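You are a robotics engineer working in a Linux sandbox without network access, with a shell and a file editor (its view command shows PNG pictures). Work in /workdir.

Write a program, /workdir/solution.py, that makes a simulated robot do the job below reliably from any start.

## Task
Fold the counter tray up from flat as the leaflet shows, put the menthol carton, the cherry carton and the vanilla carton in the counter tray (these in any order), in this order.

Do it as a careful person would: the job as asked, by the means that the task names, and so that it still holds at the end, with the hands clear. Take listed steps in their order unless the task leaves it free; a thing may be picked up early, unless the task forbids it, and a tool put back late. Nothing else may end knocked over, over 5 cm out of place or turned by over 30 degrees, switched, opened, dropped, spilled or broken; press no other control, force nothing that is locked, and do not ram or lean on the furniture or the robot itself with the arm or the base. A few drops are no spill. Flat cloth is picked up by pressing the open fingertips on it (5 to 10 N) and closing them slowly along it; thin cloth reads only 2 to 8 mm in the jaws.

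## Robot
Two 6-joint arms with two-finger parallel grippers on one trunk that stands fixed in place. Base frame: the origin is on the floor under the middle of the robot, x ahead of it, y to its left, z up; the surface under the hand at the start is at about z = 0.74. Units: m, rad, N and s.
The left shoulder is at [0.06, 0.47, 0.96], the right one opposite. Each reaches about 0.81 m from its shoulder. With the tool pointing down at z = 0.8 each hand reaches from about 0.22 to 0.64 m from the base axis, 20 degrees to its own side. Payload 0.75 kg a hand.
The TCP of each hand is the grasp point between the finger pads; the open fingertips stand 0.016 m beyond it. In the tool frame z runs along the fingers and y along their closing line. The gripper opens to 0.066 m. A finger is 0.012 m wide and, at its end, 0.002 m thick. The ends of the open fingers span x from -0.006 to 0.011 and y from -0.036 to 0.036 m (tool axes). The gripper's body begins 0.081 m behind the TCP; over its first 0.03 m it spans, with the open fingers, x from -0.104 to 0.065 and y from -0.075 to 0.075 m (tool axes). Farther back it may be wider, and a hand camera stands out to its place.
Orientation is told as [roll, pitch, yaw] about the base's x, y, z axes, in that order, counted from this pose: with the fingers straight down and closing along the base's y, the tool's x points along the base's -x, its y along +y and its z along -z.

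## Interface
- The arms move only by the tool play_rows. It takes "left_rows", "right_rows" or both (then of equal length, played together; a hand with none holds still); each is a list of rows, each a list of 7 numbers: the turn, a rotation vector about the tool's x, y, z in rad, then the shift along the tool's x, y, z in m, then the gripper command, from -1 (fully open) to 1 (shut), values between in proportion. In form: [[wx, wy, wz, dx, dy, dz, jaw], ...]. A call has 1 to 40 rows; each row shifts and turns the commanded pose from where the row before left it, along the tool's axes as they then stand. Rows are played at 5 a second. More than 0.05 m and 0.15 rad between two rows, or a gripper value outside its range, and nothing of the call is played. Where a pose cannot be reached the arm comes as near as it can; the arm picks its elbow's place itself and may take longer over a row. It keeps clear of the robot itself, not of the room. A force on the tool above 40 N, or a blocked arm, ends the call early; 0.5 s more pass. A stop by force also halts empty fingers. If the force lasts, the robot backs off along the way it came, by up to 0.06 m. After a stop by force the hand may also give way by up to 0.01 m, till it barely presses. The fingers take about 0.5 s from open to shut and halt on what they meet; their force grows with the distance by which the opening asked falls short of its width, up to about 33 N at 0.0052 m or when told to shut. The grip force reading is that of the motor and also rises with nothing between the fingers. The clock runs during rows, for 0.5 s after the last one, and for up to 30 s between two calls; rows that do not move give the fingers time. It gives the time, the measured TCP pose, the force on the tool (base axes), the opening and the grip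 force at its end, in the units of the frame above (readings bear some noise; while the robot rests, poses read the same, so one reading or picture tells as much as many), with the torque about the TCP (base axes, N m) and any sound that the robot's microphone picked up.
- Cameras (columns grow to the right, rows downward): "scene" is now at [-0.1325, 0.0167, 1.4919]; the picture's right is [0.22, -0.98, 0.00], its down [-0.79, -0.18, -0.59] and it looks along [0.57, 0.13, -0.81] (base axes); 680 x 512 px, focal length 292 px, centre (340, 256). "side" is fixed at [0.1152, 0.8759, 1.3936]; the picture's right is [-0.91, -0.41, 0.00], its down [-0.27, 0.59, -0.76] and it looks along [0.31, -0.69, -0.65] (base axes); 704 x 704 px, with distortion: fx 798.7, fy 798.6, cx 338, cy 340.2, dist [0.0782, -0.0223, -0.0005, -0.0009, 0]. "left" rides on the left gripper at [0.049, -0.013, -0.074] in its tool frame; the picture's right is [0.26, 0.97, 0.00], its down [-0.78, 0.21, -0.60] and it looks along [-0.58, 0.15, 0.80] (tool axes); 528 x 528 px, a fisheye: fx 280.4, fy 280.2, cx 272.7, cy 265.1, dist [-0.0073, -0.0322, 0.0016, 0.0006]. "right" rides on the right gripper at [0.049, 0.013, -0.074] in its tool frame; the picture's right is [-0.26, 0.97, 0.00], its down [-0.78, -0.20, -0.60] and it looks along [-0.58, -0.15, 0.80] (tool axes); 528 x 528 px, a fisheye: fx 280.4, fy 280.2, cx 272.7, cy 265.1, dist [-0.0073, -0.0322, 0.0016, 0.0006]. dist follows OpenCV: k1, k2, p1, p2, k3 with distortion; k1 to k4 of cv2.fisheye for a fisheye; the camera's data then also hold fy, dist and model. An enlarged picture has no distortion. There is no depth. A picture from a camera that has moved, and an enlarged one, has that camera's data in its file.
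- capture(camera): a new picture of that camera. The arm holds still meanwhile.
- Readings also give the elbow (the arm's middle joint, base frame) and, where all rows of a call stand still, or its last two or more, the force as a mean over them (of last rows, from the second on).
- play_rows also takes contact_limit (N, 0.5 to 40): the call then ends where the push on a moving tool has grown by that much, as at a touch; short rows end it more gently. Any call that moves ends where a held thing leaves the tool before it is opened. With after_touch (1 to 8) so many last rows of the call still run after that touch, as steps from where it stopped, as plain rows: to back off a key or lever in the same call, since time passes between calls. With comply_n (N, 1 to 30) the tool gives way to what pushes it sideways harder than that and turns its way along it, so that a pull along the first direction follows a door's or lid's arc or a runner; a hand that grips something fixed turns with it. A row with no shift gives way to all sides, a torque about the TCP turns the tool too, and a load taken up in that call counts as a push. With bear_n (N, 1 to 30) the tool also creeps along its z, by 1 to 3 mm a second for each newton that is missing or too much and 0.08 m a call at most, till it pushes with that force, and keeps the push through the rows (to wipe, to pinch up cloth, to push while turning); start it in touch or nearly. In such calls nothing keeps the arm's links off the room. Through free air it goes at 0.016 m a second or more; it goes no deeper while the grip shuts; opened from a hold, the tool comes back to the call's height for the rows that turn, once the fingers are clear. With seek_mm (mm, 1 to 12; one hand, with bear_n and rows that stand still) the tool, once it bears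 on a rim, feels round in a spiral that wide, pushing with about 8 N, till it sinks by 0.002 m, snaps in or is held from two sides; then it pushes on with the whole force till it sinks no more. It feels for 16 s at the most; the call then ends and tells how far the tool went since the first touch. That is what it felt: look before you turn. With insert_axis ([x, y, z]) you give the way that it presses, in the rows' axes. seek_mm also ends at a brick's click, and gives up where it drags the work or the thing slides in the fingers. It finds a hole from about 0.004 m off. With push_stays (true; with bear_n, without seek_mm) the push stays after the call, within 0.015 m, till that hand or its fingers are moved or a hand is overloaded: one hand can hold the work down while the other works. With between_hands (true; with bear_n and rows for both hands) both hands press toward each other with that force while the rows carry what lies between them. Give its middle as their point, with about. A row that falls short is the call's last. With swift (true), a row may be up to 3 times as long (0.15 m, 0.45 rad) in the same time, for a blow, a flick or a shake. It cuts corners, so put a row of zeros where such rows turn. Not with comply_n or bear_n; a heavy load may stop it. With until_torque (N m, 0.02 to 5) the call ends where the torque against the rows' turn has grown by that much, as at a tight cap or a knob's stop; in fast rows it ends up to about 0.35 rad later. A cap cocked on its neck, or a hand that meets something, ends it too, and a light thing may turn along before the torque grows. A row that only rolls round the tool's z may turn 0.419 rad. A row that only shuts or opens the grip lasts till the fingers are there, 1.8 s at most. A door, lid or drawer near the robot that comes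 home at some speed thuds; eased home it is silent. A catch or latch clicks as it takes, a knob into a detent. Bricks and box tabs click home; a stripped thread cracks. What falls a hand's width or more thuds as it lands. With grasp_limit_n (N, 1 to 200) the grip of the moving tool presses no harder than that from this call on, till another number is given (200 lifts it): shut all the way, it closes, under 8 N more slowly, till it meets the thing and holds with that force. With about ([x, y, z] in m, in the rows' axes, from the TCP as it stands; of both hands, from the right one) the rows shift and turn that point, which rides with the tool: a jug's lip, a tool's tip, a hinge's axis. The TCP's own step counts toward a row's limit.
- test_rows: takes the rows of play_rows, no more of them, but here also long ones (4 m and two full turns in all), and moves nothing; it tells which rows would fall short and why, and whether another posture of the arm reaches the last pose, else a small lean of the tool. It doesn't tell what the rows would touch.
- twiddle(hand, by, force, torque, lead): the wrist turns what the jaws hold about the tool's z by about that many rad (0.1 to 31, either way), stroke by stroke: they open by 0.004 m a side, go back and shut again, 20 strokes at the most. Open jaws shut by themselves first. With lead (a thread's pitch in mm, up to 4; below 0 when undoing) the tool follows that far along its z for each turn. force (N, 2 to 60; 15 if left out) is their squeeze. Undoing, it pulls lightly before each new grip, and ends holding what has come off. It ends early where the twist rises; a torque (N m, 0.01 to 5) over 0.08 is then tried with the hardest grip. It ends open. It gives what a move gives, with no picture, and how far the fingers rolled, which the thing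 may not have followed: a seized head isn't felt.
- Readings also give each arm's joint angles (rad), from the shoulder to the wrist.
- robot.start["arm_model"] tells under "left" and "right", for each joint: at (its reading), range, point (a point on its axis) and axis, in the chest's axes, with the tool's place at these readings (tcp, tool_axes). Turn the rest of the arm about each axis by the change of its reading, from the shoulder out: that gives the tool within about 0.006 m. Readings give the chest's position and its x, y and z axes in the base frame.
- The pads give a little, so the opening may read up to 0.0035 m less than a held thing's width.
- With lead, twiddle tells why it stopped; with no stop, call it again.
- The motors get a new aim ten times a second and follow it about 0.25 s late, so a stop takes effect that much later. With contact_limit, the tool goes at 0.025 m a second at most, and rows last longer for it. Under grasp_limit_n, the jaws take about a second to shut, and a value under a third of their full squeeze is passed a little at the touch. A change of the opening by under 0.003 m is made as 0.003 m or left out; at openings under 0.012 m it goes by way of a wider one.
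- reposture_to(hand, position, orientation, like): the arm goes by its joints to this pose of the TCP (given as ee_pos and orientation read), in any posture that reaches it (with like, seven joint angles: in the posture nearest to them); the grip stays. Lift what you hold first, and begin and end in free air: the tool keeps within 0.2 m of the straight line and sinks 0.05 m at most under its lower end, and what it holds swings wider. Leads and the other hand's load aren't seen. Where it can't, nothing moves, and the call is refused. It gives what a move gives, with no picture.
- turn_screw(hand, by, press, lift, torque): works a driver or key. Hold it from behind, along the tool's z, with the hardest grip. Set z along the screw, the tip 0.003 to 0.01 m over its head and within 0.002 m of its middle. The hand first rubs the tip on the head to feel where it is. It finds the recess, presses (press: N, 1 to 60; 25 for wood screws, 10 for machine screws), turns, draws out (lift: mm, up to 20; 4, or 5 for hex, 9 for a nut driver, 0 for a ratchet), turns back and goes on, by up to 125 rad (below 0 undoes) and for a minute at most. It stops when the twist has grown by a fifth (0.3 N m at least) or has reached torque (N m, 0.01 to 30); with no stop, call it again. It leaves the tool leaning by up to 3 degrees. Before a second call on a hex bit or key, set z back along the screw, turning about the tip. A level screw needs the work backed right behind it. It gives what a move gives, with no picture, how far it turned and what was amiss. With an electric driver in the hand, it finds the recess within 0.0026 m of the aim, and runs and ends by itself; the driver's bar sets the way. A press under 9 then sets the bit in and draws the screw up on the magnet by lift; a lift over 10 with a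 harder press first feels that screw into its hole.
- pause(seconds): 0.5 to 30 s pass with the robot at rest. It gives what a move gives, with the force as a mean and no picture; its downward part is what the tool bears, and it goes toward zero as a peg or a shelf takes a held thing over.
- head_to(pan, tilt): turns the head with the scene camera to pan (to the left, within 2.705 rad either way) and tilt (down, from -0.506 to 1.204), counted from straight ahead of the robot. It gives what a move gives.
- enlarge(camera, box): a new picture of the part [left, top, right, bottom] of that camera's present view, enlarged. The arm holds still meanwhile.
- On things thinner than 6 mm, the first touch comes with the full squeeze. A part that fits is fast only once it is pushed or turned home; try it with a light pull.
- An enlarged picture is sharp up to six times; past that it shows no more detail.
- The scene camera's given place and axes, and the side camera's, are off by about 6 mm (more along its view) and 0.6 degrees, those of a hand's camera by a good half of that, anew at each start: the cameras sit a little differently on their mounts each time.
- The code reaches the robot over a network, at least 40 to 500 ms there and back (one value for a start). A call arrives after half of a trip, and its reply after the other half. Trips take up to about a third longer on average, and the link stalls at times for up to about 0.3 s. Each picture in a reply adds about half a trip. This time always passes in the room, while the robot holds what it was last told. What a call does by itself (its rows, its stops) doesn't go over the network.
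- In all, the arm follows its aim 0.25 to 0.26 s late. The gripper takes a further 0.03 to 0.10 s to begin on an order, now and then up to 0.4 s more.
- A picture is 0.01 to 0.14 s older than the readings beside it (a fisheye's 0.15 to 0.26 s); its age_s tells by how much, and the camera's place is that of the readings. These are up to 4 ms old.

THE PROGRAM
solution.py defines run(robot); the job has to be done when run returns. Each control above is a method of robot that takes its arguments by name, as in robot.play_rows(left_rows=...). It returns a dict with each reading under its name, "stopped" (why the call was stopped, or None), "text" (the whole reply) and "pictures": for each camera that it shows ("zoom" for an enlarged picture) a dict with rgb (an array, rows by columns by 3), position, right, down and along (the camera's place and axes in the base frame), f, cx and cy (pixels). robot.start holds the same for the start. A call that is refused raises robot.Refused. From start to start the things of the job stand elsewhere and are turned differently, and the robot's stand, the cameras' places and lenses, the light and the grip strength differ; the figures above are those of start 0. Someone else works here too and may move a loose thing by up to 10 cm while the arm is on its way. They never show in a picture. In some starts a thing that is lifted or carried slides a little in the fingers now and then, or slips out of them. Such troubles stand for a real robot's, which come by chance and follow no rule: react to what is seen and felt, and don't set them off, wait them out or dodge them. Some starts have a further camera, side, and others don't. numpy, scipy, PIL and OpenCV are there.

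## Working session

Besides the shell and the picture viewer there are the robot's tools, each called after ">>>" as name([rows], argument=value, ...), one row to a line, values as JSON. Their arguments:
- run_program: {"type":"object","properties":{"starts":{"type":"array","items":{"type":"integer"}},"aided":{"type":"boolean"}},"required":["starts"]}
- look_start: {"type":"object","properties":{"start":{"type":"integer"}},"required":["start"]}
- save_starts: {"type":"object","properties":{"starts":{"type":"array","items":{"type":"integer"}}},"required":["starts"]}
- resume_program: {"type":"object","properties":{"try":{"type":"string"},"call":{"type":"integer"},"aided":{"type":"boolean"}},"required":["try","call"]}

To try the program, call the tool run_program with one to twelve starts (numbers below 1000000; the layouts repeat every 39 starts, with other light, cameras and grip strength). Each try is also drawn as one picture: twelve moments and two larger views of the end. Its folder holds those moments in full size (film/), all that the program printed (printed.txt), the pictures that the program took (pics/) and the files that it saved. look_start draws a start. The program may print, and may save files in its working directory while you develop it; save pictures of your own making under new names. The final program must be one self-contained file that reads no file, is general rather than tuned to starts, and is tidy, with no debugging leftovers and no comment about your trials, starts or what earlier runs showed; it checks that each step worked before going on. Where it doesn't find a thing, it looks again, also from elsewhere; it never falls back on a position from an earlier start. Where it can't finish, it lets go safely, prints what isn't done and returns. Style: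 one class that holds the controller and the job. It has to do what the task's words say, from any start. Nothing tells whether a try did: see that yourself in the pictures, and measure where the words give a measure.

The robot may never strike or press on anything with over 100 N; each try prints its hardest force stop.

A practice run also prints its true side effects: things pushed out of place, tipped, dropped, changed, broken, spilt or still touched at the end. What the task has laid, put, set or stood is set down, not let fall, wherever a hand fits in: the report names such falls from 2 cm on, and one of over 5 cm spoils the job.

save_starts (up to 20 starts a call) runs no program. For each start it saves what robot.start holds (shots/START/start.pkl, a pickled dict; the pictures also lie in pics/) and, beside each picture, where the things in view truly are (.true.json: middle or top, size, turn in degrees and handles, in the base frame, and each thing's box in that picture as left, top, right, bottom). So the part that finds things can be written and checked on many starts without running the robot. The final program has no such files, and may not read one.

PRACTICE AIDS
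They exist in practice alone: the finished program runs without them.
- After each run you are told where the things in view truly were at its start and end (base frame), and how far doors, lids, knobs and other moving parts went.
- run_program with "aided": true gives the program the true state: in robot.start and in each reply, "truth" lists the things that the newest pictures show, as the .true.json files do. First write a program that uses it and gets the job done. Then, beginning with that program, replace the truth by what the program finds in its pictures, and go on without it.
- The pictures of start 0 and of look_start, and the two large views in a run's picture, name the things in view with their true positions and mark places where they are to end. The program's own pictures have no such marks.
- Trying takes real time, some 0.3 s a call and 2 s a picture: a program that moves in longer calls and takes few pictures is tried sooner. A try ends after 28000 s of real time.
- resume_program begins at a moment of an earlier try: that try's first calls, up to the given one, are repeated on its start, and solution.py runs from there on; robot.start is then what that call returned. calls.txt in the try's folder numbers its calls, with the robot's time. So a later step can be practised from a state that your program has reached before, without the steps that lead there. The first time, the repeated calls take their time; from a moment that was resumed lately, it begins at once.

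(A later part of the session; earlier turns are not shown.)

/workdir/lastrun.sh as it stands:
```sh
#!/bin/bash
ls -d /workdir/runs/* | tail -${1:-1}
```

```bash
        self.travel({side: self.grip_on(pose, grip, gap, 0.075)})
        self.anchor(side)
        seen = find_carton(*self.hand_view(side), table_grid(pose[:2], (0.16, 0.16), 0.001), name, lambda _: True)
        if seen is None or np.linalg.norm(seen[:2] - pose[:2]) > 0.025:
            raise RuntimeError(f'the {name} carton is not where it was')
        seen[2] = pose[2] + (seen[2] - pose[2] + 90) % 180 - 90
        self.go(side, self.grip_on(seen, grip, gap, 0.04))
        self.go(side, self.grip_on(seen, grip, gap, floor), 0.012)
        self.play({side: [varied(arm.aim, gap=SHUT)] * 3}, grasp_limit_n=CARTON_GRIP)
        arm.grips = 'carton'
        self.check_hold(side, name)
        taken = self.here(side).tip[2] - arm.aim.tip[2]
        self.play({side: self.carry_path(side, name, self.grip_on(goal, grip, SHUT, height))}, free=True)
        self.check_hold(side, name)
        if height:
            before = self.tray
            self.follow_tray(within=0.03)
            goal = np.r_[self.at(*local(before, lying(goal)[0]))[:2], goal[2] + self.tray[2] - before[2]]
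            self.go(side, self.grip_on(goal, grip, SHUT, 0.07))
        self.go(side, self.grip_on(goal, grip, SHUT, height + taken + 0.012), 0.012)
        self.go(side, self.grip_on(goal, grip, SHUT, height + taken - 0.002), 0.004, free=False)
        self.let_go(side)
        self.cartons[name] = goal

    def check_hold(self, side, name):
        if not CARTON[1] - 0.007 < self.arms[side].gap < CARTON[1] + 0.008:
            raise RuntimeError(f'the {name} carton is not held well')

    def let_go(self, side):
        arm = self.arms[side]
        self.play({side: [varied(arm.aim, gap=min(arm.gap + 0.008, OPEN), force=0 * Z)] * 3}, grasp_limit_n=200)
        arm.grips = None
        self.lift([side], 0.07)

    def slot_of(self, pose):
        """Which third of the folded tray a carton stands in, or None if it is not in the tray."""
        u, v, _ = local(self.tray, lying(pose)[0])
        return int(np.clip(round(u / SLOT_PITCH), -1, 1)) if self.is_folded() and abs(u) < 0.1 and abs(v) < 0.05 else None

    def slot_pose(self, slot):
        return np.r_[self.at(slot * SLOT_PITCH, 0, 0)[:2], self.tray[2] - 90]

    def put_aside(self, name):
        move = self.plan_move(name, itertools.islice(self.spare_places(name), 30), 0)
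        if move is None:
            raise RuntimeError(f'the {name} carton cannot be moved')
        self.move_carton(name, *move, 0)

    def put_in(self, name):
        """Put a carton into a free third of the tray, or else make the move that prepares for that."""
        taken = {self.slot_of(pose): key for key, pose in self.cartons.items() if key != name}
        free = [slot for slot in sorted((1, 0, -1), key=lambda slot: -slot * self.cartons[name][1]) if slot not in taken]
        move = self.plan_move(name, [self.slot_pose(slot) for slot in free], CARD)
        if move is None and 0 in taken:
            name, move = taken[0], self.plan_move(taken[0], [self.slot_pose(slot) for slot in free], CARD)
        if move is None:
            return self.put_aside(name)
        return self.move_carton(name, *move, CARD)

    def seek_carton(self, name):
        """Look for a carton that the head does not see with the hands' cameras, from above."""
        for side, y in itertools.product(SIGNS, (0.12, 0.4)):
            self.travel({side: aim(np.array([0.33, side * y, TABLE + 0.25]), spin(Y, 15) @ DOWN, OPEN)})
            pose = find_carton(*self.hand_view(side), table_grid((0.5, side * y), (0.3, 0.3), 0.002), name, lambda _: True)
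            self.park()
            if pose is not None:
                self.cartons[name] = pose
                return self.put_in(name) if self.slot_of(pose) is None else self.done.add(('found', name))
        raise RuntimeError(f'the {name} carton was not found')

    # -- The job --------------------------------------------------------------------------------

    def is_rolled(self, su):
        return self.angle('outer', su) > 80 and self.angle('top', su) + self.angle('inner', su) > 150

    def is_folded(self):
        return all(self.is_rolled(su) and ('seated', su) in self.done for su in SIGNS)

    def folding_step(self):
        """The leaflet's next step for the tray as it is now: long walls, ears, then each end."""
        if self.angle('wall', 1) < 12 and self.angle('wall', -1) < 4:
            return self.crack,
        if self.angle('wall', 1) < 12:
            return self.raise_near_wall,
        for sv in (-1, 1):
            if self.angle('wall', sv) < 45:
                return self.scoop_wall, sv
        for sv in (-1, 1):
            if self.angle('wall', sv) > 88:
                self.done.add(('creased', sv))
            if ('creased', sv) not in self.done:
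                return self.crease_wall, sv
        for su, sv in itertools.product(SIGNS, SIGNS):
            if self.angle('outer', su) < 15 and self.angle('ear', su, sv) < 75:
                return self.fold_ear, su, sv
        for su in SIGNS:
            if self.is_rolled(su):
                if ('seated', su) not in self.done:
                    return self.seat_end, su
                continue
            self.done.discard(('seated', su))
            if self.angle('outer', su) < 15:
                return self.raise_end, su
            for sv in SIGNS:
                if abs(self.angle('wall', sv) - UPRIGHT) > 2 and self.tries.get((self.set_wall.__name__, sv), 0) < 3:
                    return self.set_wall, sv
            return self.roll_end, su
        return None

    def next_step(self):
        """What to do next, as a method and its arguments, or None when the job is done."""
        if 'rough' not in self.done:
            return self.calibrate, 'rough', 4
        if self.bench is None:
            self.bench = self.choose_bench()
        if not self.is_folded():
            for name, pose in self.cartons.items():
                if name not in self.unseen and self.in_the_way(pose):
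                    return self.put_aside, name
        if self.off_bench():
            return self.drag_tray, self.bench
        if 'squared' not in self.done:
            return self.calibrate, 'squared', len(VIEWS)
        if not self.is_folded():
            return self.folding_step()
        for name in CARTON_COLOURS:
            if name in self.unseen and ('found', name) not in self.done:
                return self.seek_carton, name
            if self.slot_of(self.cartons[name]) is None:
                return self.put_in, name
        return None

    def recover(self):
        """Set down or let go of what the hands hold, and raise them."""
        for side, arm in self.arms.items():
            if arm.grips == 'carton' and arm.gap > 0.03:
                self.go(side, varied(arm.aim, Z * (TABLE + CARD + CARTON[2] - 0.019 - arm.aim.tip[2])), 0.008, free=False)
            if arm.grips:
                self.let_go(side)
        low = [side for side, arm in self.arms.items() if arm.aim.tip[2] < TABLE + 0.09]
        if low:
            self.lift(low)

    def run(self):
        self.wake()
        while True:
            self.survey()
            step = self.next_step()
            if step is None:
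                return
            key = (step[0].__name__, *(a for a in step[1:] if not isinstance(a, np.ndarray)))
            self.tries[key] = self.tries.get(key, 0) + 1
            if self.tries[key] > 8:
                print('Not done:', *key)
                return
            self.heard = ''
            try:
                step[0](*step[1:])
            except RuntimeError as trouble:
                print(f'{key[0]}: {trouble}')
                self.recover()
            self.park()


E
python3 - <<'E'
s=open('src/d_control.py').read()
s=s.replace("""# ---------------------------------------------------------------------------------------------

class""","""# ---------------------------------------------------------------------------------------------
# The job

# Poses from which a hand looks at the blank: to its side and towards the robot from the blank's middle, height,
# turn of the nose inward, lean outward and lean towards the robot.
VIEWS = ((0.2, 0.04, 0.18, 75, 5, 0), (0.18, 0.07, 0.14, 35, 15, 10), (0.17, -0.02, 0.1, 90, 22, -10),
         (0.17, 0.05, 0.11, 0, 10, 0), (0.2, 0, 0.08, 0, 35, 0), (0.13, 0.05, 0.07, -45, 12, -10),
         (0.12, -0.03, 0.08, -90, 12, 15), (0.12, 0, 0.08, -90, 25, 0), (0.14, 0.04, 0.07, 85, 10, 8))
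UPRIGHT = 88
SLOT_PITCH = 0.064
CARTON_GRIP = 18


class""")
s=s.replace("self.tray, self.bench, self.table, self.cartons = None, None, None, {}","self.tray, self.bench, self.table, self.last_view = None, None, None, None\n        self.cartons, self.unseen = {}, []")
open('src/d_control.py','w').write(s)
s=open('src/b_vision.py').read()
s=s.replace("return SimpleNamespace(grid=grid, step=step, extent=extent, stand=corners)","return SimpleNamespace(grid=grid, step=step, room=step * ndimage.distance_transform_edt(extent), stand=corners)")
s=s.replace('"""The bare part of the table top, and the two front corners of the leaflet\'s stand if it is seen."""','"""How much room each place on the table top has, and the front corners of the leaflet\'s stand if it is seen."""')
open('src/b_vision.py','w').write(s)
E
cat > src/h_main.py <<'E'
def run(robot):
    TrayJob(robot).run()
E
cat > dev.py <<'E'
import pickle, time, traceback, sys as _sys
np.set_printoptions(precision=1, suppress=True, linewidth=220)
_LOG = open('log.txt', 'w')
def print(*a):
    __import__('builtins').print(*a, file=_LOG, flush=True)
def _caller():
    f = _sys._getframe(2); names = []
    while f and f.f_code.co_name != 'run':
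        if f.f_code.co_name not in ('play', 'wrapped'): names.append(f.f_code.co_name)
        f = f.f_back
    return '<'.join(names[:2])
class Done(BaseException): pass
class Dev(TrayJob):
    n = 0; truth = None; t = 0
    def note(self, reply):
        if reply is not self.robot.start: self.n += 1
        self.t = reply.get('t', self.t)
        if reply.get('truth'): self.truth = {t['name']: t for t in reply['truth']}
        for l in reply['text'].split('\n'):
            if not l.startswith(('t:', 'left_', 'right_', 'chest', 'head pan', 'left joints allow', 'right joints allow', 'taken', 'stops so far')) and 'times; it has' not in l and reply is not self.robot.start: print('   >>', l[:160])
        if 'left_force' in reply: self.F = {s: np.array(reply[HAND[s] + '_force']) for s in SIGNS}
        return super().note(reply)
    def tru(self):
        T = self.truth
        if not T or 'counter tray' not in T: return ''
        t = T['counter tray']; o = f"({t['centre'][0]*1e3:.0f},{t['centre'][1]*1e3:.0f},{t['yaw']%180:.0f},t{t['tilt']})"
        for n in sorted(T):
            if 'now' in T[n] and abs(T[n]['now']) > 1.5: o += ' ' + ''.join(w[0] for w in n.split()[2:]) + f"={T[n]['now']:.0f}"
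        return o
    def play(self, paths, free=False, **kw):
        who = _caller()
        if SPLIT and not free and who.split('<')[0] in SPLIT and max(map(len, paths.values())) > SPLIT[who.split('<')[0]]:
            m = SPLIT[who.split('<')[0]]
            for k in range(0, max(map(len, paths.values())), m): self.logged(who, {s: (p[k:k + m] or p[-1:]) for s, p in paths.items()}, free, **kw)
            return
        self.logged(who, paths, free, **kw)
    def logged(self, who, paths, free, **kw):
        try: TrayJob.play(self, paths, free, **kw)
        finally:
            o = f'  {self.n} {who}'
            for s in paths:
                a = self.arms[s]; h = self.here(s); tip = (local(self.tray, a.aim.tip) if self.tray is not None else a.aim.tip) * 1e3
                o += f" {HAND[s][0]}@{tip.round().astype(int).tolist()} e{(h.position - a.aim.position) * 1e3} F{self.F[s].round().astype(int).tolist()} g{a.gap * 1e3:.0f}".replace(', ', ',')
            if not who.startswith('travel') or max(np.linalg.norm(self.here(s).position - self.arms[s].aim.position) for s in paths) > 0.003: print(o, '' if free else self.tru())
            if who.split('<')[0] in PICS and not free and 'side' in self.robot.start['pictures']: self.note(self.robot.capture(camera='side'))
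    def look_at_tray(self, folds_too=False):
        ok = super().look_at_tray(folds_too); s = self.tray
        names = 'bw fw rbe rfe lbe lfe row rwt riw low lwt liw'.split()
        print(' LOOK' if folds_too else '  look', self.n, ok, f"({s[0]*1e3:.1f},{s[1]*1e3:.1f},{s[2]:.1f})", ' '.join(f'{n}={a:.1f}' for n, a in zip(names, s[3:]) if abs(a) > 2.5 and folds_too), '| true', self.tru() if folds_too else self.tru().split(' ')[0])
        return ok
    def sight(self, side, view, camera):
        k = len(self.sightings); super().sight(side, view, camera)
        print('  sight', side, (self.sightings[-1].camera[0] - camera[0]) * 1e3 if len(self.sightings) > k else 'none')
    def calibrate(self, stage, count):
        super().calibrate(stage, count)
        print('  cal', [np.degrees(a.offsets) for a in self.arms.values()], self.scene_change * 1e3)
    def next_step(self):
        step = super().next_step()
        cs = ' '.join(f"{n[0]}({p[0]*1e3:.0f},{p[1]*1e3:.0f},{p[2]%180:.0f})" for n, p in self.cartons.items())
        if cs != getattr(self, 'cs', '') and (not step or step[0].__name__ in ('calibrate', 'put_aside', 'put_in', 'drag_tray', 'seek_carton')): print('  cartons', cs, 'unseen', self.unseen, 'stand', None if self.table.stand is None else self.table.stand[:, :2].ravel() * 100, 'bench', self.bench if self.bench is None else self.bench * [1e3, 1e3, 1])
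        self.cs = cs
        print('STEP', self.n, f't={self.t:.0f} real={time.time() - T0:.0f}', step and (step[0].__name__, *step[1:]))
        self.steps = getattr(self, 'steps', 0) + 1
        if step and (step[0].__name__ in UNTIL or self.steps > MAXSTEPS): raise Done
        return step
    def survey(self):
        d = {k: v for k, v in vars(self).items() if k not in ('robot', 'last_view', 'steps')}
        d['scene'] = {**d['scene'], 'rgb': np.zeros(d['scene']['rgb'].shape[:2] + (0,))}; d['table'] = None
        pickle.dump(d, open(f'state_{self.n}.pkl', 'wb')); print('MARK', self.n)
        super().survey()
    def wake(self):
        if STATE is None: return super().wake()
        vars(self).update(STATE)
def run(robot):
    global T0; T0 = time.time()
    try: Dev(robot).run()
    except Done: pass
    except Exception: print(traceback.format_exc())
E
cat > mk2.py <<'E'
import sys,base64,glob,argparse
ap=argparse.ArgumentParser(); ap.add_argument('-r',nargs=2); ap.add_argument('-u',default=''); ap.add_argument('-m',type=int,default=99); ap.add_argument('-s',default=''); ap.add_argument('-p',default=''); ap.add_argument('-f',action='store_true'); ap.add_argument('-x'); a=ap.parse_args()
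src=''.join(open(f).read() for f in sorted(glob.glob('src/*.py')))
if not a.f:
    st='None'
    if a.r: st=f'pickle.loads(__import__("base64").b64decode({base64.b64encode(open(glob.glob(f"runs/{a.r[0]}_*")[0]+f"/state_{a.r[1]}.pkl","rb").read())!r}))'
    src+=open('dev.py').read()+f"\nUNTIL={a.u.split(',')!r}\nMAXSTEPS={a.m}\nSPLIT={ {k.split(':')[0]:int(k.split(':')[1]) for k in a.s.split(',') if k}!r}\nPICS={a.p.split(',')!r}\n"+(open(a.x).read() if a.x else '')+f"STATE={st}\n"
compile(src,'solution.py','exec'); open('solution.py','w').write(src)
E
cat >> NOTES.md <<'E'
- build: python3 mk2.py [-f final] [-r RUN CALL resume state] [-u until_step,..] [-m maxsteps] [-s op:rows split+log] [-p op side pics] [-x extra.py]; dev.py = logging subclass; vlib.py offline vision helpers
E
python3 mk2.py -u crack && wc solution.py
```

```text
 1599 10587 85702 solution.py
```

>>> run_program(starts=[33], aided=true)

```text
start 33: the program ran to its end; ended at 116 s after 82 calls; force stops 0; side effects: none; picture: runs/070_start33/film.png
truly, at the start (base frame, m): counter tray middle [0.383, 0.014, 0.741], turned 88.0 degrees; menthol carton middle [0.546, 0.413, 0.762], turned -117.0 degrees; counter tray inside top [0.379, 0.014, 0.743], turned 88.0 degrees; cherry carton middle [0.604, -0.29, 0.762], turned 134.0 degrees; vanilla carton middle [0.396, -0.309, 0.762], turned -142.0 degrees; counter tray right wall top middle [0.388, 0.186, 0.741], turned to 0.0 degrees (shut 90.0, open 0.0); counter tray right outer wall middle [0.387, 0.156, 0.741], turned to 0.0 degrees (shut 90.0, open 0.0); counter tray right inner wall middle [0.389, 0.216, 0.741], turned to 0.0 degrees (shut 90.0, open 0.0); counter tray right back ear middle [0.3, 0.156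, 0.741], turned to 0.0 degrees (shut 90.0, open 0.0); counter tray right front ear middle [0.474, 0.151, 0.741], turned to 0.0 degrees (shut 90.0, open 0.0); counter tray back wall middle [0.295, 0.016, 0.741], turned to 0.0 degrees (shut 90.0, open 0.0); counter tray front wall middle [0.472, 0.012, 0.741], turned to 0.0 degrees (shut 90.0, open 0.0); counter tray left inner wall middle [0.378, -0.188, 0.741], turned to 0.0 degrees (shut 90.0, open 0.0); counter tray left wall top middle [0.379, -0.158, 0.741], turned to 0.0 degrees (shut 90.0, open 0.0); counter tray left outer wall middle [0.38, -0.129, 0.741], turned to 0.0 degrees (shut 90.0, open 0.0); counter tray left back ear middle [0.293, -0.123, 0.741], turned to 0.0 degrees (shut 90.0, open 0.0)
truly, at the end (base frame, m): counter tray middle [0.383, 0.014, 0.741], turned 88.0 degrees; menthol carton middle [0.546, 0.413, 0.762], turned -117.0 degrees; counter tray inside top [0.379, 0.014, 0.743], turned 88.0 degrees; cherry carton middle [0.604, -0.29, 0.762], turned 134.0 degrees; vanilla carton middle [0.405, -0.331, 0.762], turned 180.0 degrees; counter tray right inner wall middle [0.389, 0.216, 0.741], turned to 0.0 degrees (shut 90.0, open 0.0); counter tray left inner wall middle [0.378, -0.188, 0.741], turned to 0.0 degrees (shut 90.0, open 0.0); counter tray right wall top middle [0.388, 0.186, 0.741], turned to 0.0 degrees (shut 90.0, open 0.0); counter tray left wall top middle [0.379, -0.158, 0.741], turned to 0.0 degrees (shut 90.0, open 0.0); counter tray right outer wall middle [0.387, 0.156, 0.741], turned to 0.0 degrees (shut 90.0, open 0.0); counter tray right back ear middle [0.3, 0.156, 0.741], turned to 0.0 degrees (shut 90.0, open 0.0); counter tray right front ear middle [0.474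, 0.151, 0.741], turned to 0.0 degrees (shut 90.0, open 0.0); counter tray left outer wall middle [0.38, -0.129, 0.741], turned to 0.0 degrees (shut 90.0, open 0.0); counter tray left back ear middle [0.293, -0.123, 0.741], turned to 0.0 degrees (shut 90.0, open 0.0); counter tray left front ear middle [0.466, -0.128, 0.741], turned to 0.0 degrees (shut 90.0, open 0.0)
truly, parts that move: counter tray right wall top turns from 90 (shut) to 0 (open) degrees: 0 at the start, 0 to 0 on the way, 0 at the end; counter tray right outer wall turns from 90 (shut) to 0 (open) degrees: 0 at the start, 0 to 0 on the way, 0 at the end; counter tray right inner wall turns from 90 (shut) to 0 (open) degrees: 0 at the start, 0 to 0 on the way, 0 at the end; counter tray right back ear turns from 90 (shut) to 0 (open) degrees: 0 at the start, 0 to 0 on the way, 0 at the end; counter tray right front ear turns from 90 (shut) to 0 (open) degrees: 0 at the start, 0 to 0 on the way, 0 at the end; counter tray back wall turns from 90 (shut) to 0 (open) degrees: 0 at the start, 0 to 0 on the way, 0 at the end; counter tray front wall turns from 90 (shut) to 0 (open) degrees: 0 at the start, 0 to 0 on the way, 0 at the end; counter tray left inner wall turns from 90 (shut) to 0 (open) degrees: 0 at the start, 0 to 0 on the way, 0 at the end
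```

```bash
cd /workdir; cat $(./lastrun.sh)/log.txt | cut -c1-190
```

```text
MARK 7
 LOOK 9 True (376.4,5.0,88.3)  | true (383,14,88,t0)
  cartons m(543,410,64) c(602,-300,133) v(391,-319,38) unseen [] stand [ 65.8 -21.2  64.6  20.8] bench None
STEP 9 t=8 real=4 ('calibrate', 'rough', 4)
  sight 0 [ -7.2  -4.9 -23.5]
  sight 1 [-7.7 -6.5  1.1]
  sight -1 [-14.8  -2.8   0.2]
  sight 1 [-0.3  0.5 -2.5]
  sight -1 [-6.9 -0.5 -5. ]
  sight 1 [4.4 1.1 1.7]
  sight -1 [ 4.9 -0.5  0.3]
  sight 1 [-1.6  0.1 -1.5]
  sight -1 [-2.7  1.6 -1.7]
  look 25 True (389.1,13.5,89.1)  | true (383,14,88,t0)
  cal [array([-0.8,  0.1, -0.4,  1.3,  0.6, -2.3]), array([ 0.8,  0. , -0.2, -1.9, -1.7,  1.8])] [  5.7  -2.5 -23.2   2.2 -19.8  14. ]
MARK 28
 LOOK 30 True (389.1,13.5,89.1)  | true (383,14,88,t0)
  cartons m(549,414,64) c(617,-287,133) v(405,-307,39) unseen [] stand [ 67.  -19.6  65.4  21.6] bench [390.   0.  90.]
STEP 30 t=37 real=21 ('put_aside', 'vanilla')
  34 go<move_carton r@[-322,-19,65] e[0.4 0.2 1. ] F[2,2,4] g66 
  35 go<move_carton r@[-322,-19,25] e[-1.   0.4  0.9] F[2,1,4] g66 
  36 move_carton<put_aside r@[-322,-19,25] e[-2.  -0.3 -1.9] F[-3,-2,2] g43 (383,14,88,t0)
  37 move_carton<put_aside r@[-343,-27,43] e[-0.4 -0.  -0.1] F[8,3,-5] g43 
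  38 go<move_carton r@[-343,-27,35] e[-1.3  0.1 -0.6] F[-7,-2,2] g43 
  39 go<move_carton r@[-343,-27,21] e[0.4 0.3 1.5] F[1,0,10] g43 (383,14,88,t0)
  40 let_go<move_carton r@[-343,-27,21] e[0.4 0.4 1.5] F[0,0,1] g51 (383,14,88,t0)
  41 lift<let_go r@[-343,-27,93] e[ 0.2 -0.4 -1.3] F[0,-1,-6] g51 (383,14,88,t0)
MARK 44
 LOOK 46 True (389.1,13.5,89.1)  | true (383,14,88,t0)
  cartons m(549,414,64) c(617,-287,134) v(414,-329,1) unseen [] stand [ 67.  -19.6  65.4  21.6] bench [390.   0.  90.]
STEP 46 t=58 real=30 ('calibrate', 'squared', 9)
  sight 0 [-0.1 -0.9 -0.5]
  sight 1 [-0.7 -1.1  0.7]
  sight -1 [-1.2  1.2  1. ]
  sight 1 [-0.6  0.6 -2. ]
  sight -1 [-1.4 -0.7 -1.9]
  sight 1 [3.1 0.5 1. ]
  sight -1 [ 4.2 -0.7  0.3]
  sight 1 [-0.9 -0.  -1. ]
  sight -1 [-2.2  1.1 -1.4]
  sight 1 [1.1 0.4 0.9]
  sight -1 [ 2.1 -1.6  0.9]
  sight 1 [-0.   0.7 -0.2]
  sight -1 [ 0.6 -1.5 -2. ]
  sight 1 [ 4.2  1.9 -0.5]
  sight -1 [ 3.4 -1.8 -1.6]
  sight 1 [0.9 0.5 0.9]
  sight -1 [ 3.7 -1.1 -0.8]
  sight 1 [ 0.2  0.8 -0.5]
  sight -1 [ 0.1 -1.1 -1.2]
  look 77 True (389.6,14.8,89.1)  | true (383,14,88,t0)
  cal [array([-1.1,  0. , -0.3,  1.6,  0.7, -2.8]), array([ 0.7,  0.3, -0.4, -1.7, -1.8,  1.6])] [  6.   -1.8 -23.4   2.7 -20.2  14.5]
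MARK 80
 LOOK 82 True (389.6,14.8,89.1)  | true (383,14,88,t0)
STEP 82 t=115 real=63 ('crack',)
```

```bash
cd /workdir; ls; wc -l src/*.py; cat src/a_model.py
```

```text
an1.py
an2.py
an3.py
an4.py
an5.py
an6.py
an7.py
cal.pkl
ctl.py
dev.py
e1.py
e10.py
e11.py
e12.py
e13.py
e14.py
e15.py
e16.py
e17.py
e18.py
e19.py
e2.py
e20.py
e21.py
e22.py
e23.py
e24.py
e25.py
e26.py
e27.py
e28.py
e29.py
e3.py
e30.py
e31.py
e32.py
e33.py
e34.py
e35.py
e36.py
e37.py
e38.py
e39.py
e4.py
e40.py
e41.py
e42.py
e43.py
e44.py
e45.py
e46.py
e47.py
e48.py
e49.py
e5.py
e6.py
e7.py
e8.py
e9.py
geo.py
kin.py
lastrun.sh
lay.py
lib0.py
mk.py
mk2.py
mont.py
off.py
ops.py
ortho.py
patch_log.py
pics
poses.pkl
runs
shots
solution.py
src
start0
summ.py
t1.py
t2.py
t3.py
t4.py
t5.py
v
vis0.py
vlib.py
  151 src/a_model.py
  288 src/b_vision.py
  111 src/c_arm.py
  216 src/d_control.py
  161 src/e_sense.py
  358 src/f_fold.py
  228 src/g_job.py
    2 src/h_main.py
 1515 total
"""Fold a roll-end counter tray up from its flat blank and put three cartons into it.

Lengths are in metres and fold angles in degrees. The tray's own frame has u along its length
(towards the left arm), v across it (towards the robot) and z up from the table top.
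"""
import itertools
import re
from types import SimpleNamespace

import cv2
import numpy as np
from scipy import ndimage
from scipy.optimize import least_squares
from scipy.spatial.transform import Rotation

TABLE = 0.74
X, Y, Z = np.eye(3)
SIGNS = (1, -1)


def unit(vector):
    vector = np.asarray(vector, float)
    return vector / np.linalg.norm(vector, axis=-1, keepdims=True)


def turn(rotvec):
    return cv2.Rodrigues(np.asarray(rotvec, float))[0]


def rotvec_of(matrix):
    return Rotation.from_matrix(matrix).as_rotvec()


def spin(axis, degrees):
    return turn(np.radians(degrees) * np.asarray(axis, float))


def sind(degrees):
    return np.sin(np.radians(degrees))


def cosd(degrees):
    return np.cos(np.radians(degrees))


def ramp(first, last, step):
    """Even steps, none longer than step, from just after first up to last."""
    return np.linspace(first, last, int(np.ceil(abs(last - first) / step - 1e-9)) + 1)[1:]


# ---------------------------------------------------------------------------------------------
# The blank and the cartons

CARD = 0.003
FLOOR_U, FLOOR_V = 0.1159, 0.0614
EAR_U = 0.11245
WALL, OUTER, TOP, INNER = 0.0536, 0.053, 0.0067, 0.0504
CARTON = np.array([0.07, 0.044, 0.044])

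# A point on each crease and its axis, in the flat blank.
CREASES = {('wall', sv): (sv * FLOOR_V * Y, sv * X) for sv in SIGNS}
CREASES.update({('ear', su, sv): (su * EAR_U * X, -su * Y) for su in SIGNS for sv in SIGNS})
CREASES.update({(name, su): (su * u * X, -su * Y) for su in SIGNS for name, u in (
    ('outer', FLOOR_U), ('top', FLOOR_U + OUTER), ('inner', FLOOR_U + OUTER + TOP))})
# A state of the tray is x, y, yaw and then the fold angle of each crease.
FOLD = {crease: 3 + k for k, crease in enumerate(CREASES)}


def make_panel(outline_mm, creases, signs=(1, 1), solid=True):
    """A convex slab of card: its face planes, which of them are teal, and points on its edges."""
    corners = np.c_[np.array(outline_mm) * signs / 1000, np.zeros(len(outline_mm))]
    top = CARD if solid else CARD + 1e-4
    planes, teal, edges = [[0, 0, 1, top], [0, 0, -1, 0]], [solid, solid], []
    for a, b in zip(corners, np.roll(corners, -1, 0)):
        normal = np.cross(unit(b - a), Z)
        normal *= np.sign(normal @ (a - corners.mean(0)))
        planes.append([*normal, normal @ a])
        teal.append(any(max(abs(np.cross(p - at, axis)[2]) for p in (a, b)) < 1e-6 for at, axis in CREASES.values()))
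        count = int(np.linalg.norm(b - a) / 0.005)
        edges += [(a + (b - a) * (k + 0.5) / count + z * Z, unit(b - a), teal[-1]) for k in range(count) for z in (0, top)]
    points, tangents, on_crease = map(np.array, zip(*edges))
    return SimpleNamespace(creases=creases, corners=corners, points=points, tangents=tangents, on_crease=on_crease,
                           planes=np.array(planes + planes[:8 - len(planes)]), teal=np.resize(teal, 8))


def make_blank():
    def box(u0, u1, v0, v1):
        return [(u0, v0), (u1, v0), (u1, v1), (u0, v1)]

    ear = [(112.45, 113), (144, 111), (168.9, 97.3), (168.9, 68.3), (165.3, 64.6), (112.45, 64.4)]
    panels = [make_panel(box(-115.9, 115.9, -61.4, 61.4), [])]
    for s in SIGNS:
        flap = [('outer', s), ('top', s), ('inner', s)]
        panels += [make_panel(box(-112.45, 112.45, 61.4, 115), [('wall', s)], (1, s)),
                   make_panel(box(115.9, 168.9, -63.2, 63.2), flap[:1], (s, 1)),
                   make_panel(box(168.9, 175.6, -59.3, 59.3), flap[:2], (s, 1)),
                   make_panel([(175.6, -59.3), (226, -56.3), (226, 56.3), (175.6, 59.3)], flap, (s, 1))]
        for sv in SIGNS:
            panels += [make_panel(ear, [('wall', sv), ('ear', s, sv)], (s, sv)),
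                       make_panel(box(226, 229, 20.5, 44.5), flap, (s, sv), solid=False),
                       make_panel(box(106.2, 110.8, 19.8, 45.4), [], (s, sv), solid=False)]
    return panels


PANELS = make_blank()
ON_CREASE = np.concatenate([panel.on_crease for panel in PANELS])


def lying(pose):
    """Origin and axes of something that lies on the table at x, y, yaw."""
    return np.array([pose[0], pose[1], TABLE]), spin(Z, pose[2])


def place(panel, state):
    """Origin and axes that carry a panel from the flat blank to where it is in this state."""
    origin, axes = lying(state)
    for crease in panel.creases:
        at, axis = CREASES[crease]
        at = at + Z * CARD / 2
        folded = axes @ spin(axis, state[FOLD[crease]])
        origin, axes = origin + (axes - folded) @ at, folded
    return origin, axes


def cast(eye, targets, state, panels):
    """For rays from eye through targets: the depth of the first hit (1 at the target), and if it is teal."""
    depth, teal = np.full(len(targets), np.inf), np.zeros(len(targets), bool)
    rays = (targets - eye).T.astype('f4')
    for panel in panels:
        origin, axes = place(panel, state)
        normals = panel.planes[:, :3] @ axes.T
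        slope = normals.astype('f4') @ rays + np.float32(1e-12)
        meet = (panel.planes[:, 3] - normals @ (eye - origin)).astype('f4')[:, None] / slope
        entering = np.where(slope < 0, meet, 0)
        enter = entering.max(0)
        hit = (enter < np.where(slope > 0, meet, np.inf).min(0)) & (enter < depth)
        depth[hit], teal[hit] = enter[hit], panel.teal[entering[:, hit].argmax(0)]
    return depth, teal


def edge_points(state):
    placed = [(panel, *place(panel, state)) for panel in PANELS]
    return (np.vstack([origin + panel.points @ axes.T for panel, origin, axes in placed]),
            np.vstack([panel.tangents @ axes.T for panel, _, axes in placed]))


def carton_corners(pose):
    origin, axes = lying(pose)
    return origin + (np.array(list(itertools.product((-0.5, 0.5), (-0.5, 0.5), (0, 1)))) * CARTON) @ axes.T
```

```bash
cd /workdir; cat src/b_vision.py
```

```text
# ---------------------------------------------------------------------------------------------
# Seeing. A camera is a pair: its position and its axes (right, down, along) as columns.

# Tests on (green - red) and (blue - green), as shares of the brightness, with the table as white.
CARTON_COLOURS = {'menthol': lambda green, blue: (green > 0.08) & (blue < -0.03),
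                  'cherry': lambda green, blue: (green < -0.12) & (blue > -0.03),
                  'vanilla': lambda green, blue: (np.abs(green + 0.03) < 0.06) & (blue < -0.1)}


def camera_of(picture):
    axes = np.column_stack([picture['right'], picture['down'], picture['along']])
    return np.array(picture['position'], float), Rotation.from_matrix(axes).as_matrix()


def moved(camera, change):
    return camera[0] + change[:3], turn(change[3:6]) @ camera[1]


def project(picture, camera, points):
    seen = (points - camera[0]) @ camera[1]
    flat, depth = seen[..., :2], seen[..., 2:]
    if picture.get('model') == 'fisheye':
        radius = np.linalg.norm(flat, axis=-1, keepdims=True) + 1e-12
        angle = np.minimum(np.arctan2(radius, depth), 1.4)
        flat = flat / radius * angle * np.polyval([*picture['dist'][::-1], 1], angle ** 2)
    else:
        flat = flat / depth
    return flat * [picture['f'], picture.get('fy', picture['f'])] + [picture['cx'], picture['cy']]


def sample(image, pixels):
    pixels = pixels.astype('f4')
    return cv2.remap(image.astype('f4'), pixels[..., 0], pixels[..., 1], cv2.INTER_LINEAR)


def table_grid(centre, half, step):
    xs, ys = (middle + np.arange(-round(h / step), round(h / step) + 1) * step for middle, h in zip(centre, half))
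    return np.stack(np.meshgrid(xs, ys, [TABLE], indexing='ij'), -1)[:, :, 0]


def shadow(eye, points):
    """Where the rays from eye through points meet the table."""
    return eye + (points - eye) * (eye[2] - TABLE) / (eye[2] - points[..., 2:])


def disc(radius):
    return cv2.getStructuringElement(cv2.MORPH_ELLIPSE, (2 * radius + 1,) * 2)


def opened(mask, radius):
    return cv2.morphologyEx(mask.astype('u1'), cv2.MORPH_OPEN, disc(radius)) > 0


def grown(mask, radius):
    return cv2.dilate(mask.astype('u1'), disc(radius)) > 0


def blobs(mask, least):
    labels, _ = ndimage.label(mask)
    sizes = np.bincount(labels.ravel())[1:]
    return [labels == k + 1 for k in np.argsort(-sizes) if sizes[k] >= least]


def read_colours(picture, camera):
    """The picture, with its colours balanced on the table top and sorted into kinds."""
    rgb = cv2.GaussianBlur(picture['rgb'].astype('f4'), (0, 0), 0.8)
    table = sample(rgb, project(picture, camera, table_grid((0.42, 0), (0.14, 0.55), 0.005))).reshape(-1, 3)
    table = table[table.sum(1) > 0.75 * np.percentile(table.sum(1), 98)]
    red, green, blue = np.moveaxis(rgb / np.maximum(np.median(table, 0), 1), 2, 0)
    total = red + green + blue + 0.05
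    view = dict(picture, level=green - red, light=total / 3, green=(green - red) / total, blue=(blue - green) / total)
    view['teal'] = (view['green'] > 0.1) & (view['blue'] > -0.025)
    bare = (view['light'] > 0.45) & (np.abs(view['green']) < 0.1) & (np.abs(view['blue']) < 0.045)
    view['clear'] = ~grown(opened(~view['teal'] & ~bare, 4), 2)
    view['evidence'] = np.where(view['teal'], 1, -1) * view['clear']
    return view


def render(eye, grid, state, panels, behind=None):
    """Depth and teal of these panels along the rays to a table grid, drawn over an earlier result."""
    depth, teal = [a.copy() for a in behind or (np.full(grid.shape[:2], np.inf), np.zeros(grid.shape[:2], bool))]
    for panel in panels:
        origin, axes = place(panel, state)
        cells = (shadow(eye, origin + panel.corners @ axes.T) - grid[0, 0])[:, :2] / (grid[1, 1] - grid[0, 0])[:2]
        low, high = np.maximum([cells.min(0) - 3, cells.max(0) + 4], 0).astype(int)
        window = np.s_[low[0]:high[0], low[1]:high[1]]
        shape = depth[window].shape
        near, colour = (a.reshape(shape) for a in cast(eye, grid[window].reshape(-1, 3), state, [panel]))
        teal[window] = np.where(near < depth[window], colour, teal[window])
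        depth[window] = np.minimum(near, depth[window])
    return depth, teal


def search_tray(view, camera, state, reach, yaws):
    """The state with the tray moved to where its outline matches best within reach of where it is."""
    step = 0.003
    small = table_grid(state[:2], (0.27, 0.27), step)
    large = table_grid(state[:2], 0.27 + np.asarray(reach), step)
    evidence = sample(view['evidence'], project(view, camera, large))
    best = (-np.inf, None)
    for yaw in yaws:
        trial = np.r_[state[:2], yaw, state[3:]]
        covered = np.isfinite(render(camera[0], small, trial, PANELS)[0])
        scores = cv2.matchTemplate(evidence, (1.5 * covered - 0.5 * grown(covered, 5)).astype('f4'), cv2.TM_CCORR)
        _, score, _, (column, row) = cv2.minMaxLoc(scores)
        if score > best[0]:
            trial[:2] += large[row, column, :2] - small[0, 0, :2]
            best = score, trial
    return best[1]


def rolled(bend):
    """How a bend of an end flap is shared by its top crease and its inner crease."""
    top = min(max(bend - 13, bend / 2), 90)
    return top, bend - top


def scan_folds(view, camera, state, parts):
    """The state with each of these parts set, in turn, to the fold that matches the picture best."""
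    grid = table_grid(state[:2] + [0.03, 0], (0.24, 0.28), 0.0015)
    evidence = sample(view['evidence'], project(view, camera, grid))
    state = state.copy()
    for part in parts:
        if part[0] == 'outer':
            columns = [FOLD[name, part[1]] for name in ('outer', 'top', 'inner')]
            options = [(outer, *rolled(bend)) for outer in range(0, 96, 6) for bend in range(0, 181, 12)]
        else:
            columns = [FOLD[part]]
            options = np.arange(0, 112, 2) if part[0] == 'wall' else np.arange(-70, 124, 3)
        moving = [panel for panel in PANELS if part in panel.creases]
        rest = render(camera[0], grid, state, [panel for panel in PANELS if part not in panel.creases])
        options, scores = [state[columns].copy(), *options], []
        for option in options:
            state[columns] = option
            scores.append(evidence[render(camera[0], grid, state, moving, rest)[1]].sum())
        scores[0] += 20
        state[columns] = options[np.argmax(scores)]
    return state


def step_along(image, pixels, normals, reach, least, accept):
    """Where the image falls most steeply along each normal, among the places that accept allows."""
    steps = np.arange(-reach - 4, reach + 4.1, 0.5)
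    line = pixels[:, None] + steps[:, None] * normals[:, None]
    profile, steps = sample(image, line), steps[8:-8]
    fall = (profile[:, 6:-10] - profile[:, 10:-6]) * accept(line[:, 3:-13], line[:, 16:])
    peak = np.argmax(fall * (1 - 0.3 * np.abs(steps) / reach), 1)
    rows, around = np.arange(len(peak))[:, None], np.clip(peak, 2, len(steps) - 3)[:, None] + np.arange(-2, 3)
    weights = np.maximum(fall[rows, around] - 0.6 * fall[rows, around].max(1, keepdims=True), 0) + 1e-9
    offsets = (weights * steps[around]).sum(1) / weights.sum(1)
    return pixels + offsets[:, None] * normals, fall[rows[:, 0], peak] > least


def edge_normals(pixels, along, outward):
    """Unit normals of edges in a picture, from points a little along each edge and a little outside it."""
    normals = unit(along - pixels)[:, ::-1] * [1, -1]
    return normals * np.sign(((outward - pixels) * normals).sum(1, keepdims=True))


def settle(distances, change, spread, scale):
    """Robust Gauss-Newton steps on distances(change) with a prior; gives the change and its information."""
    free = np.flatnonzero(spread)
    start = distances(change)
    slopes = np.column_stack([(distances(change + 1e-3 * spread * (np.arange(len(spread)) == k)) - start) / 1e-3
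                              for k in free]) / scale
    change, step = change.copy(), np.zeros(len(free))
    for _ in range(5):
        misses = start / scale + slopes @ step
        weighted = slopes.T / (1 + misses ** 2)
        information = weighted @ slopes + np.eye(len(free))
        step -= np.linalg.solve(information, weighted @ misses + change[free] / spread[free] + step)
    change[free] += step * spread[free]
    return change, information / np.outer(spread[free], spread[free]), np.abs(misses) * scale


def fit_edges(view, camera, state, spread, reaches):
    """Refine the camera (six numbers) and the tray's state, each within its spread, on the teal edges."""
    change = np.zeros(len(spread))
    for reach in reaches:
        lens, now = moved(camera, change), state + change[6:]
        points, tangents = edge_points(now)
        aside = unit(np.cross(tangents, points - lens[0])) * 0.0007
        (depth_a, teal_a), (depth_b, teal_b) = (cast(lens[0], points + s * aside, now, PANELS) for s in SIGNS)
        pixels = project(view, lens, points)
        hidden_by = (1 - np.minimum(depth_a, depth_b)) * np.linalg.norm(points - lens[0], axis=1)
        kept = (teal_a != teal_b) & (hidden_by < 0.003) & (sample(view['clear'], pixels[None])[0] > 0.99)
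        if kept.sum() < 20:
            return SimpleNamespace(camera=camera, state=state, count=0, share=0)
        outward = points + aside * np.where(teal_a, -1, 1)[:, None]
        normals = edge_normals(*(project(view, lens, p[kept]) for p in (points, points + 1e-3 * tangents, outward)))
        targets, found = step_along(
            view['level'], pixels[kept], normals, reach, 0.05,
            lambda inner, outer: (sample(view['teal'], inner) > 0.5) & (sample(view['clear'], outer) > 0.99))
        # The outside of a crease is rounded, so its outline lies a little within the slabs.
        inset = (points - outward) * ON_CREASE[:, None]

        def distances(change):
            now = project(view, moved(camera, change), (edge_points(state + change[6:])[0] + inset)[kept])
            return ((now - targets) * normals).sum(1)[found]

        change, information, misses = settle(distances, change, spread, max(0.6, reach / 5))
    count = (misses < 1.3).sum()
    return SimpleNamespace(camera=moved(camera, change), state=state + change[6:], information=information,
                           count=count, share=count / kept.sum())


def spread_of(camera=(0, 0), pose=(0, 0), folds=0):
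    """How far a fit may move the camera's place and aim, the tray's place and yaw, and the folds."""
    return np.r_[np.repeat(camera, 3), pose[0], pose[0], pose[1], np.full(len(FOLD), folds)]


def fit_tray(view, camera, state, parts):
    """Fit the tray's pose and folds to a picture, trying every fold of these parts."""
    fit = fit_edges(view, camera, state, spread_of(pose=(0.01, 3), folds=1), (12, 8, 5))
    for _ in range(2 if parts else 1):
        state = scan_folds(view, camera, fit.state, parts)
        parts = [part for part in parts if np.abs(state - fit.state).max() > 5]
        fit = fit_edges(view, camera, state, spread_of(pose=(0.005, 2), folds=3), (7, 5, 3, 3))
    return fit


def fit_mount(picture, gap, mount):
    """How a hand's camera truly sits on the tool, from the outline of the open fingers in its picture."""
    edges = [((0.008, gap / 2 + 0.0021), (0.204, 0.422, -1), np.linspace(0.003, 0.028, 12), 1),
             ((0.008, gap / 2), (-1, 0, 0), np.linspace(0.002, 0.008, 5), -1),
             ((-0.0018, gap / 2), (-0.352, 0.096, -1), np.linspace(0.004, 0.05, 12), -1)]
    points, along, outward = np.array([
        (np.array([*corner, 0.01575]) + k * np.array(way) + 1e-4 * np.array([(0, 0, 0), way, out * Y])) * [1, side, 1]
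        for side in SIGNS for corner, way, places, out in edges for k in places]).swapaxes(0, 1)
    light = cv2.GaussianBlur(picture['rgb'].astype('f4').max(2), (0, 0), 0.7)
    change = np.zeros(6)
    for reach in (25, 20, 12, 8, 4, 3):
        pixels = [project(picture, moved(mount, change), p) for p in (points, along, outward)]
        normals = edge_normals(*pixels)
        targets, found = step_along(-light, pixels[0], normals, reach, 15, lambda inner, _: sample(light, inner) < 75)
        change, information, _ = settle(
            lambda change: ((project(picture, moved(mount, change), points) - targets) * normals).sum(1)[found],
            change, np.array([0.005, 0.004, 0.006, 0.004, 0.004, 0.004]), max(0.5, reach / 8))
    return change, information


def map_table(view, camera):
    """How much room each place on the table top has, and the front corners of the leaflet's stand if it is seen."""
    step = 0.004
    grid = table_grid((0.55, 0), (0.4, 0.72), step)
    pixels = project(view, camera, grid)
    light, green, blue = (cv2.GaussianBlur(sample(view[k], pixels), (0, 0), 1) for k in ('light', 'green', 'blue'))
    middle = (np.abs(grid - [0.41, 0, TABLE]) < [0.06, 0.4, 1]).all(2)
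    top = (light > 0.6) & (np.abs(green) < 0.02) & (np.abs(blue) < 0.02) & middle
    for _ in range(3):
        trend = [grid @ np.linalg.lstsq(grid[top], tint[top], rcond=None)[0] for tint in (green, blue)]
        top = (light > 0.55) & (np.abs(green - trend[0]) < 0.012) & (np.abs(blue - trend[1]) < 0.011)
        top = np.any([blob for blob in blobs(opened(top, 2), 100) if (blob & middle).any()], 0)
    extent = cv2.fillConvexPoly(np.zeros(top.shape, 'u1'), cv2.convexHull(np.argwhere(top)[:, ::-1].astype('i4')), 1) > 0
    paper = opened((light > 0.55) & (blue - trend[1] > 0.011) & (np.abs(green) < 0.06), 1) & ~grown(~extent, 4)
    corners = None
    for blob in blobs(opened(ndimage.binary_fill_holes(grown(paper, 1)), 4), 600)[:1]:
        points = grid[blob & paper]
        corners = np.array([points[np.argmin(points @ [1, side * 0.7, 0])] for side in SIGNS])
        extent &= ~grown(blob, 2)
    return SimpleNamespace(grid=grid, step=step, room=step * ndimage.distance_transform_edt(extent), stand=corners)


def find_carton(view, camera, grid, name, allowed):
    """x, y, yaw of the carton whose outline best explains a patch of its colour, or None."""
    step = grid[1, 0, 0] - grid[0, 0, 0]
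    pixels = project(view, camera, grid)
    mask = sample(CARTON_COLOURS[name](view['green'], view['blue']) & (view['light'] > 0.12), pixels) > 0.5
    mask = opened(mask, 1)
    ways = np.array([(cosd(a), sind(a), 0) for a in range(0, 360, 10)]).T
    best = (np.inf, None)
    for blob in blobs(grown(mask, round(0.004 / step)), 0.002 / step ** 2)[:6]:
        points = grid[blob & mask]
        bounds = (points @ ways).max(0) + step / 2
        middle = points.mean(0) + (camera[0] - points.mean(0)) * CARTON[2] / 2 / (camera[0][2] - TABLE)
        if not allowed(middle):
            continue

        def misses(pose):
            return ((shadow(camera[0], carton_corners(pose)) @ ways).max(0) - bounds) / 0.002

        for yaw in range(0, 180, 30):
            fit = least_squares(misses, [*middle[:2], yaw], loss='soft_l1', x_scale=[0.001, 0.001, 2])
            if fit.cost < min(best[0], 110):
                best = fit.cost, fit.x
    return best[1]
```

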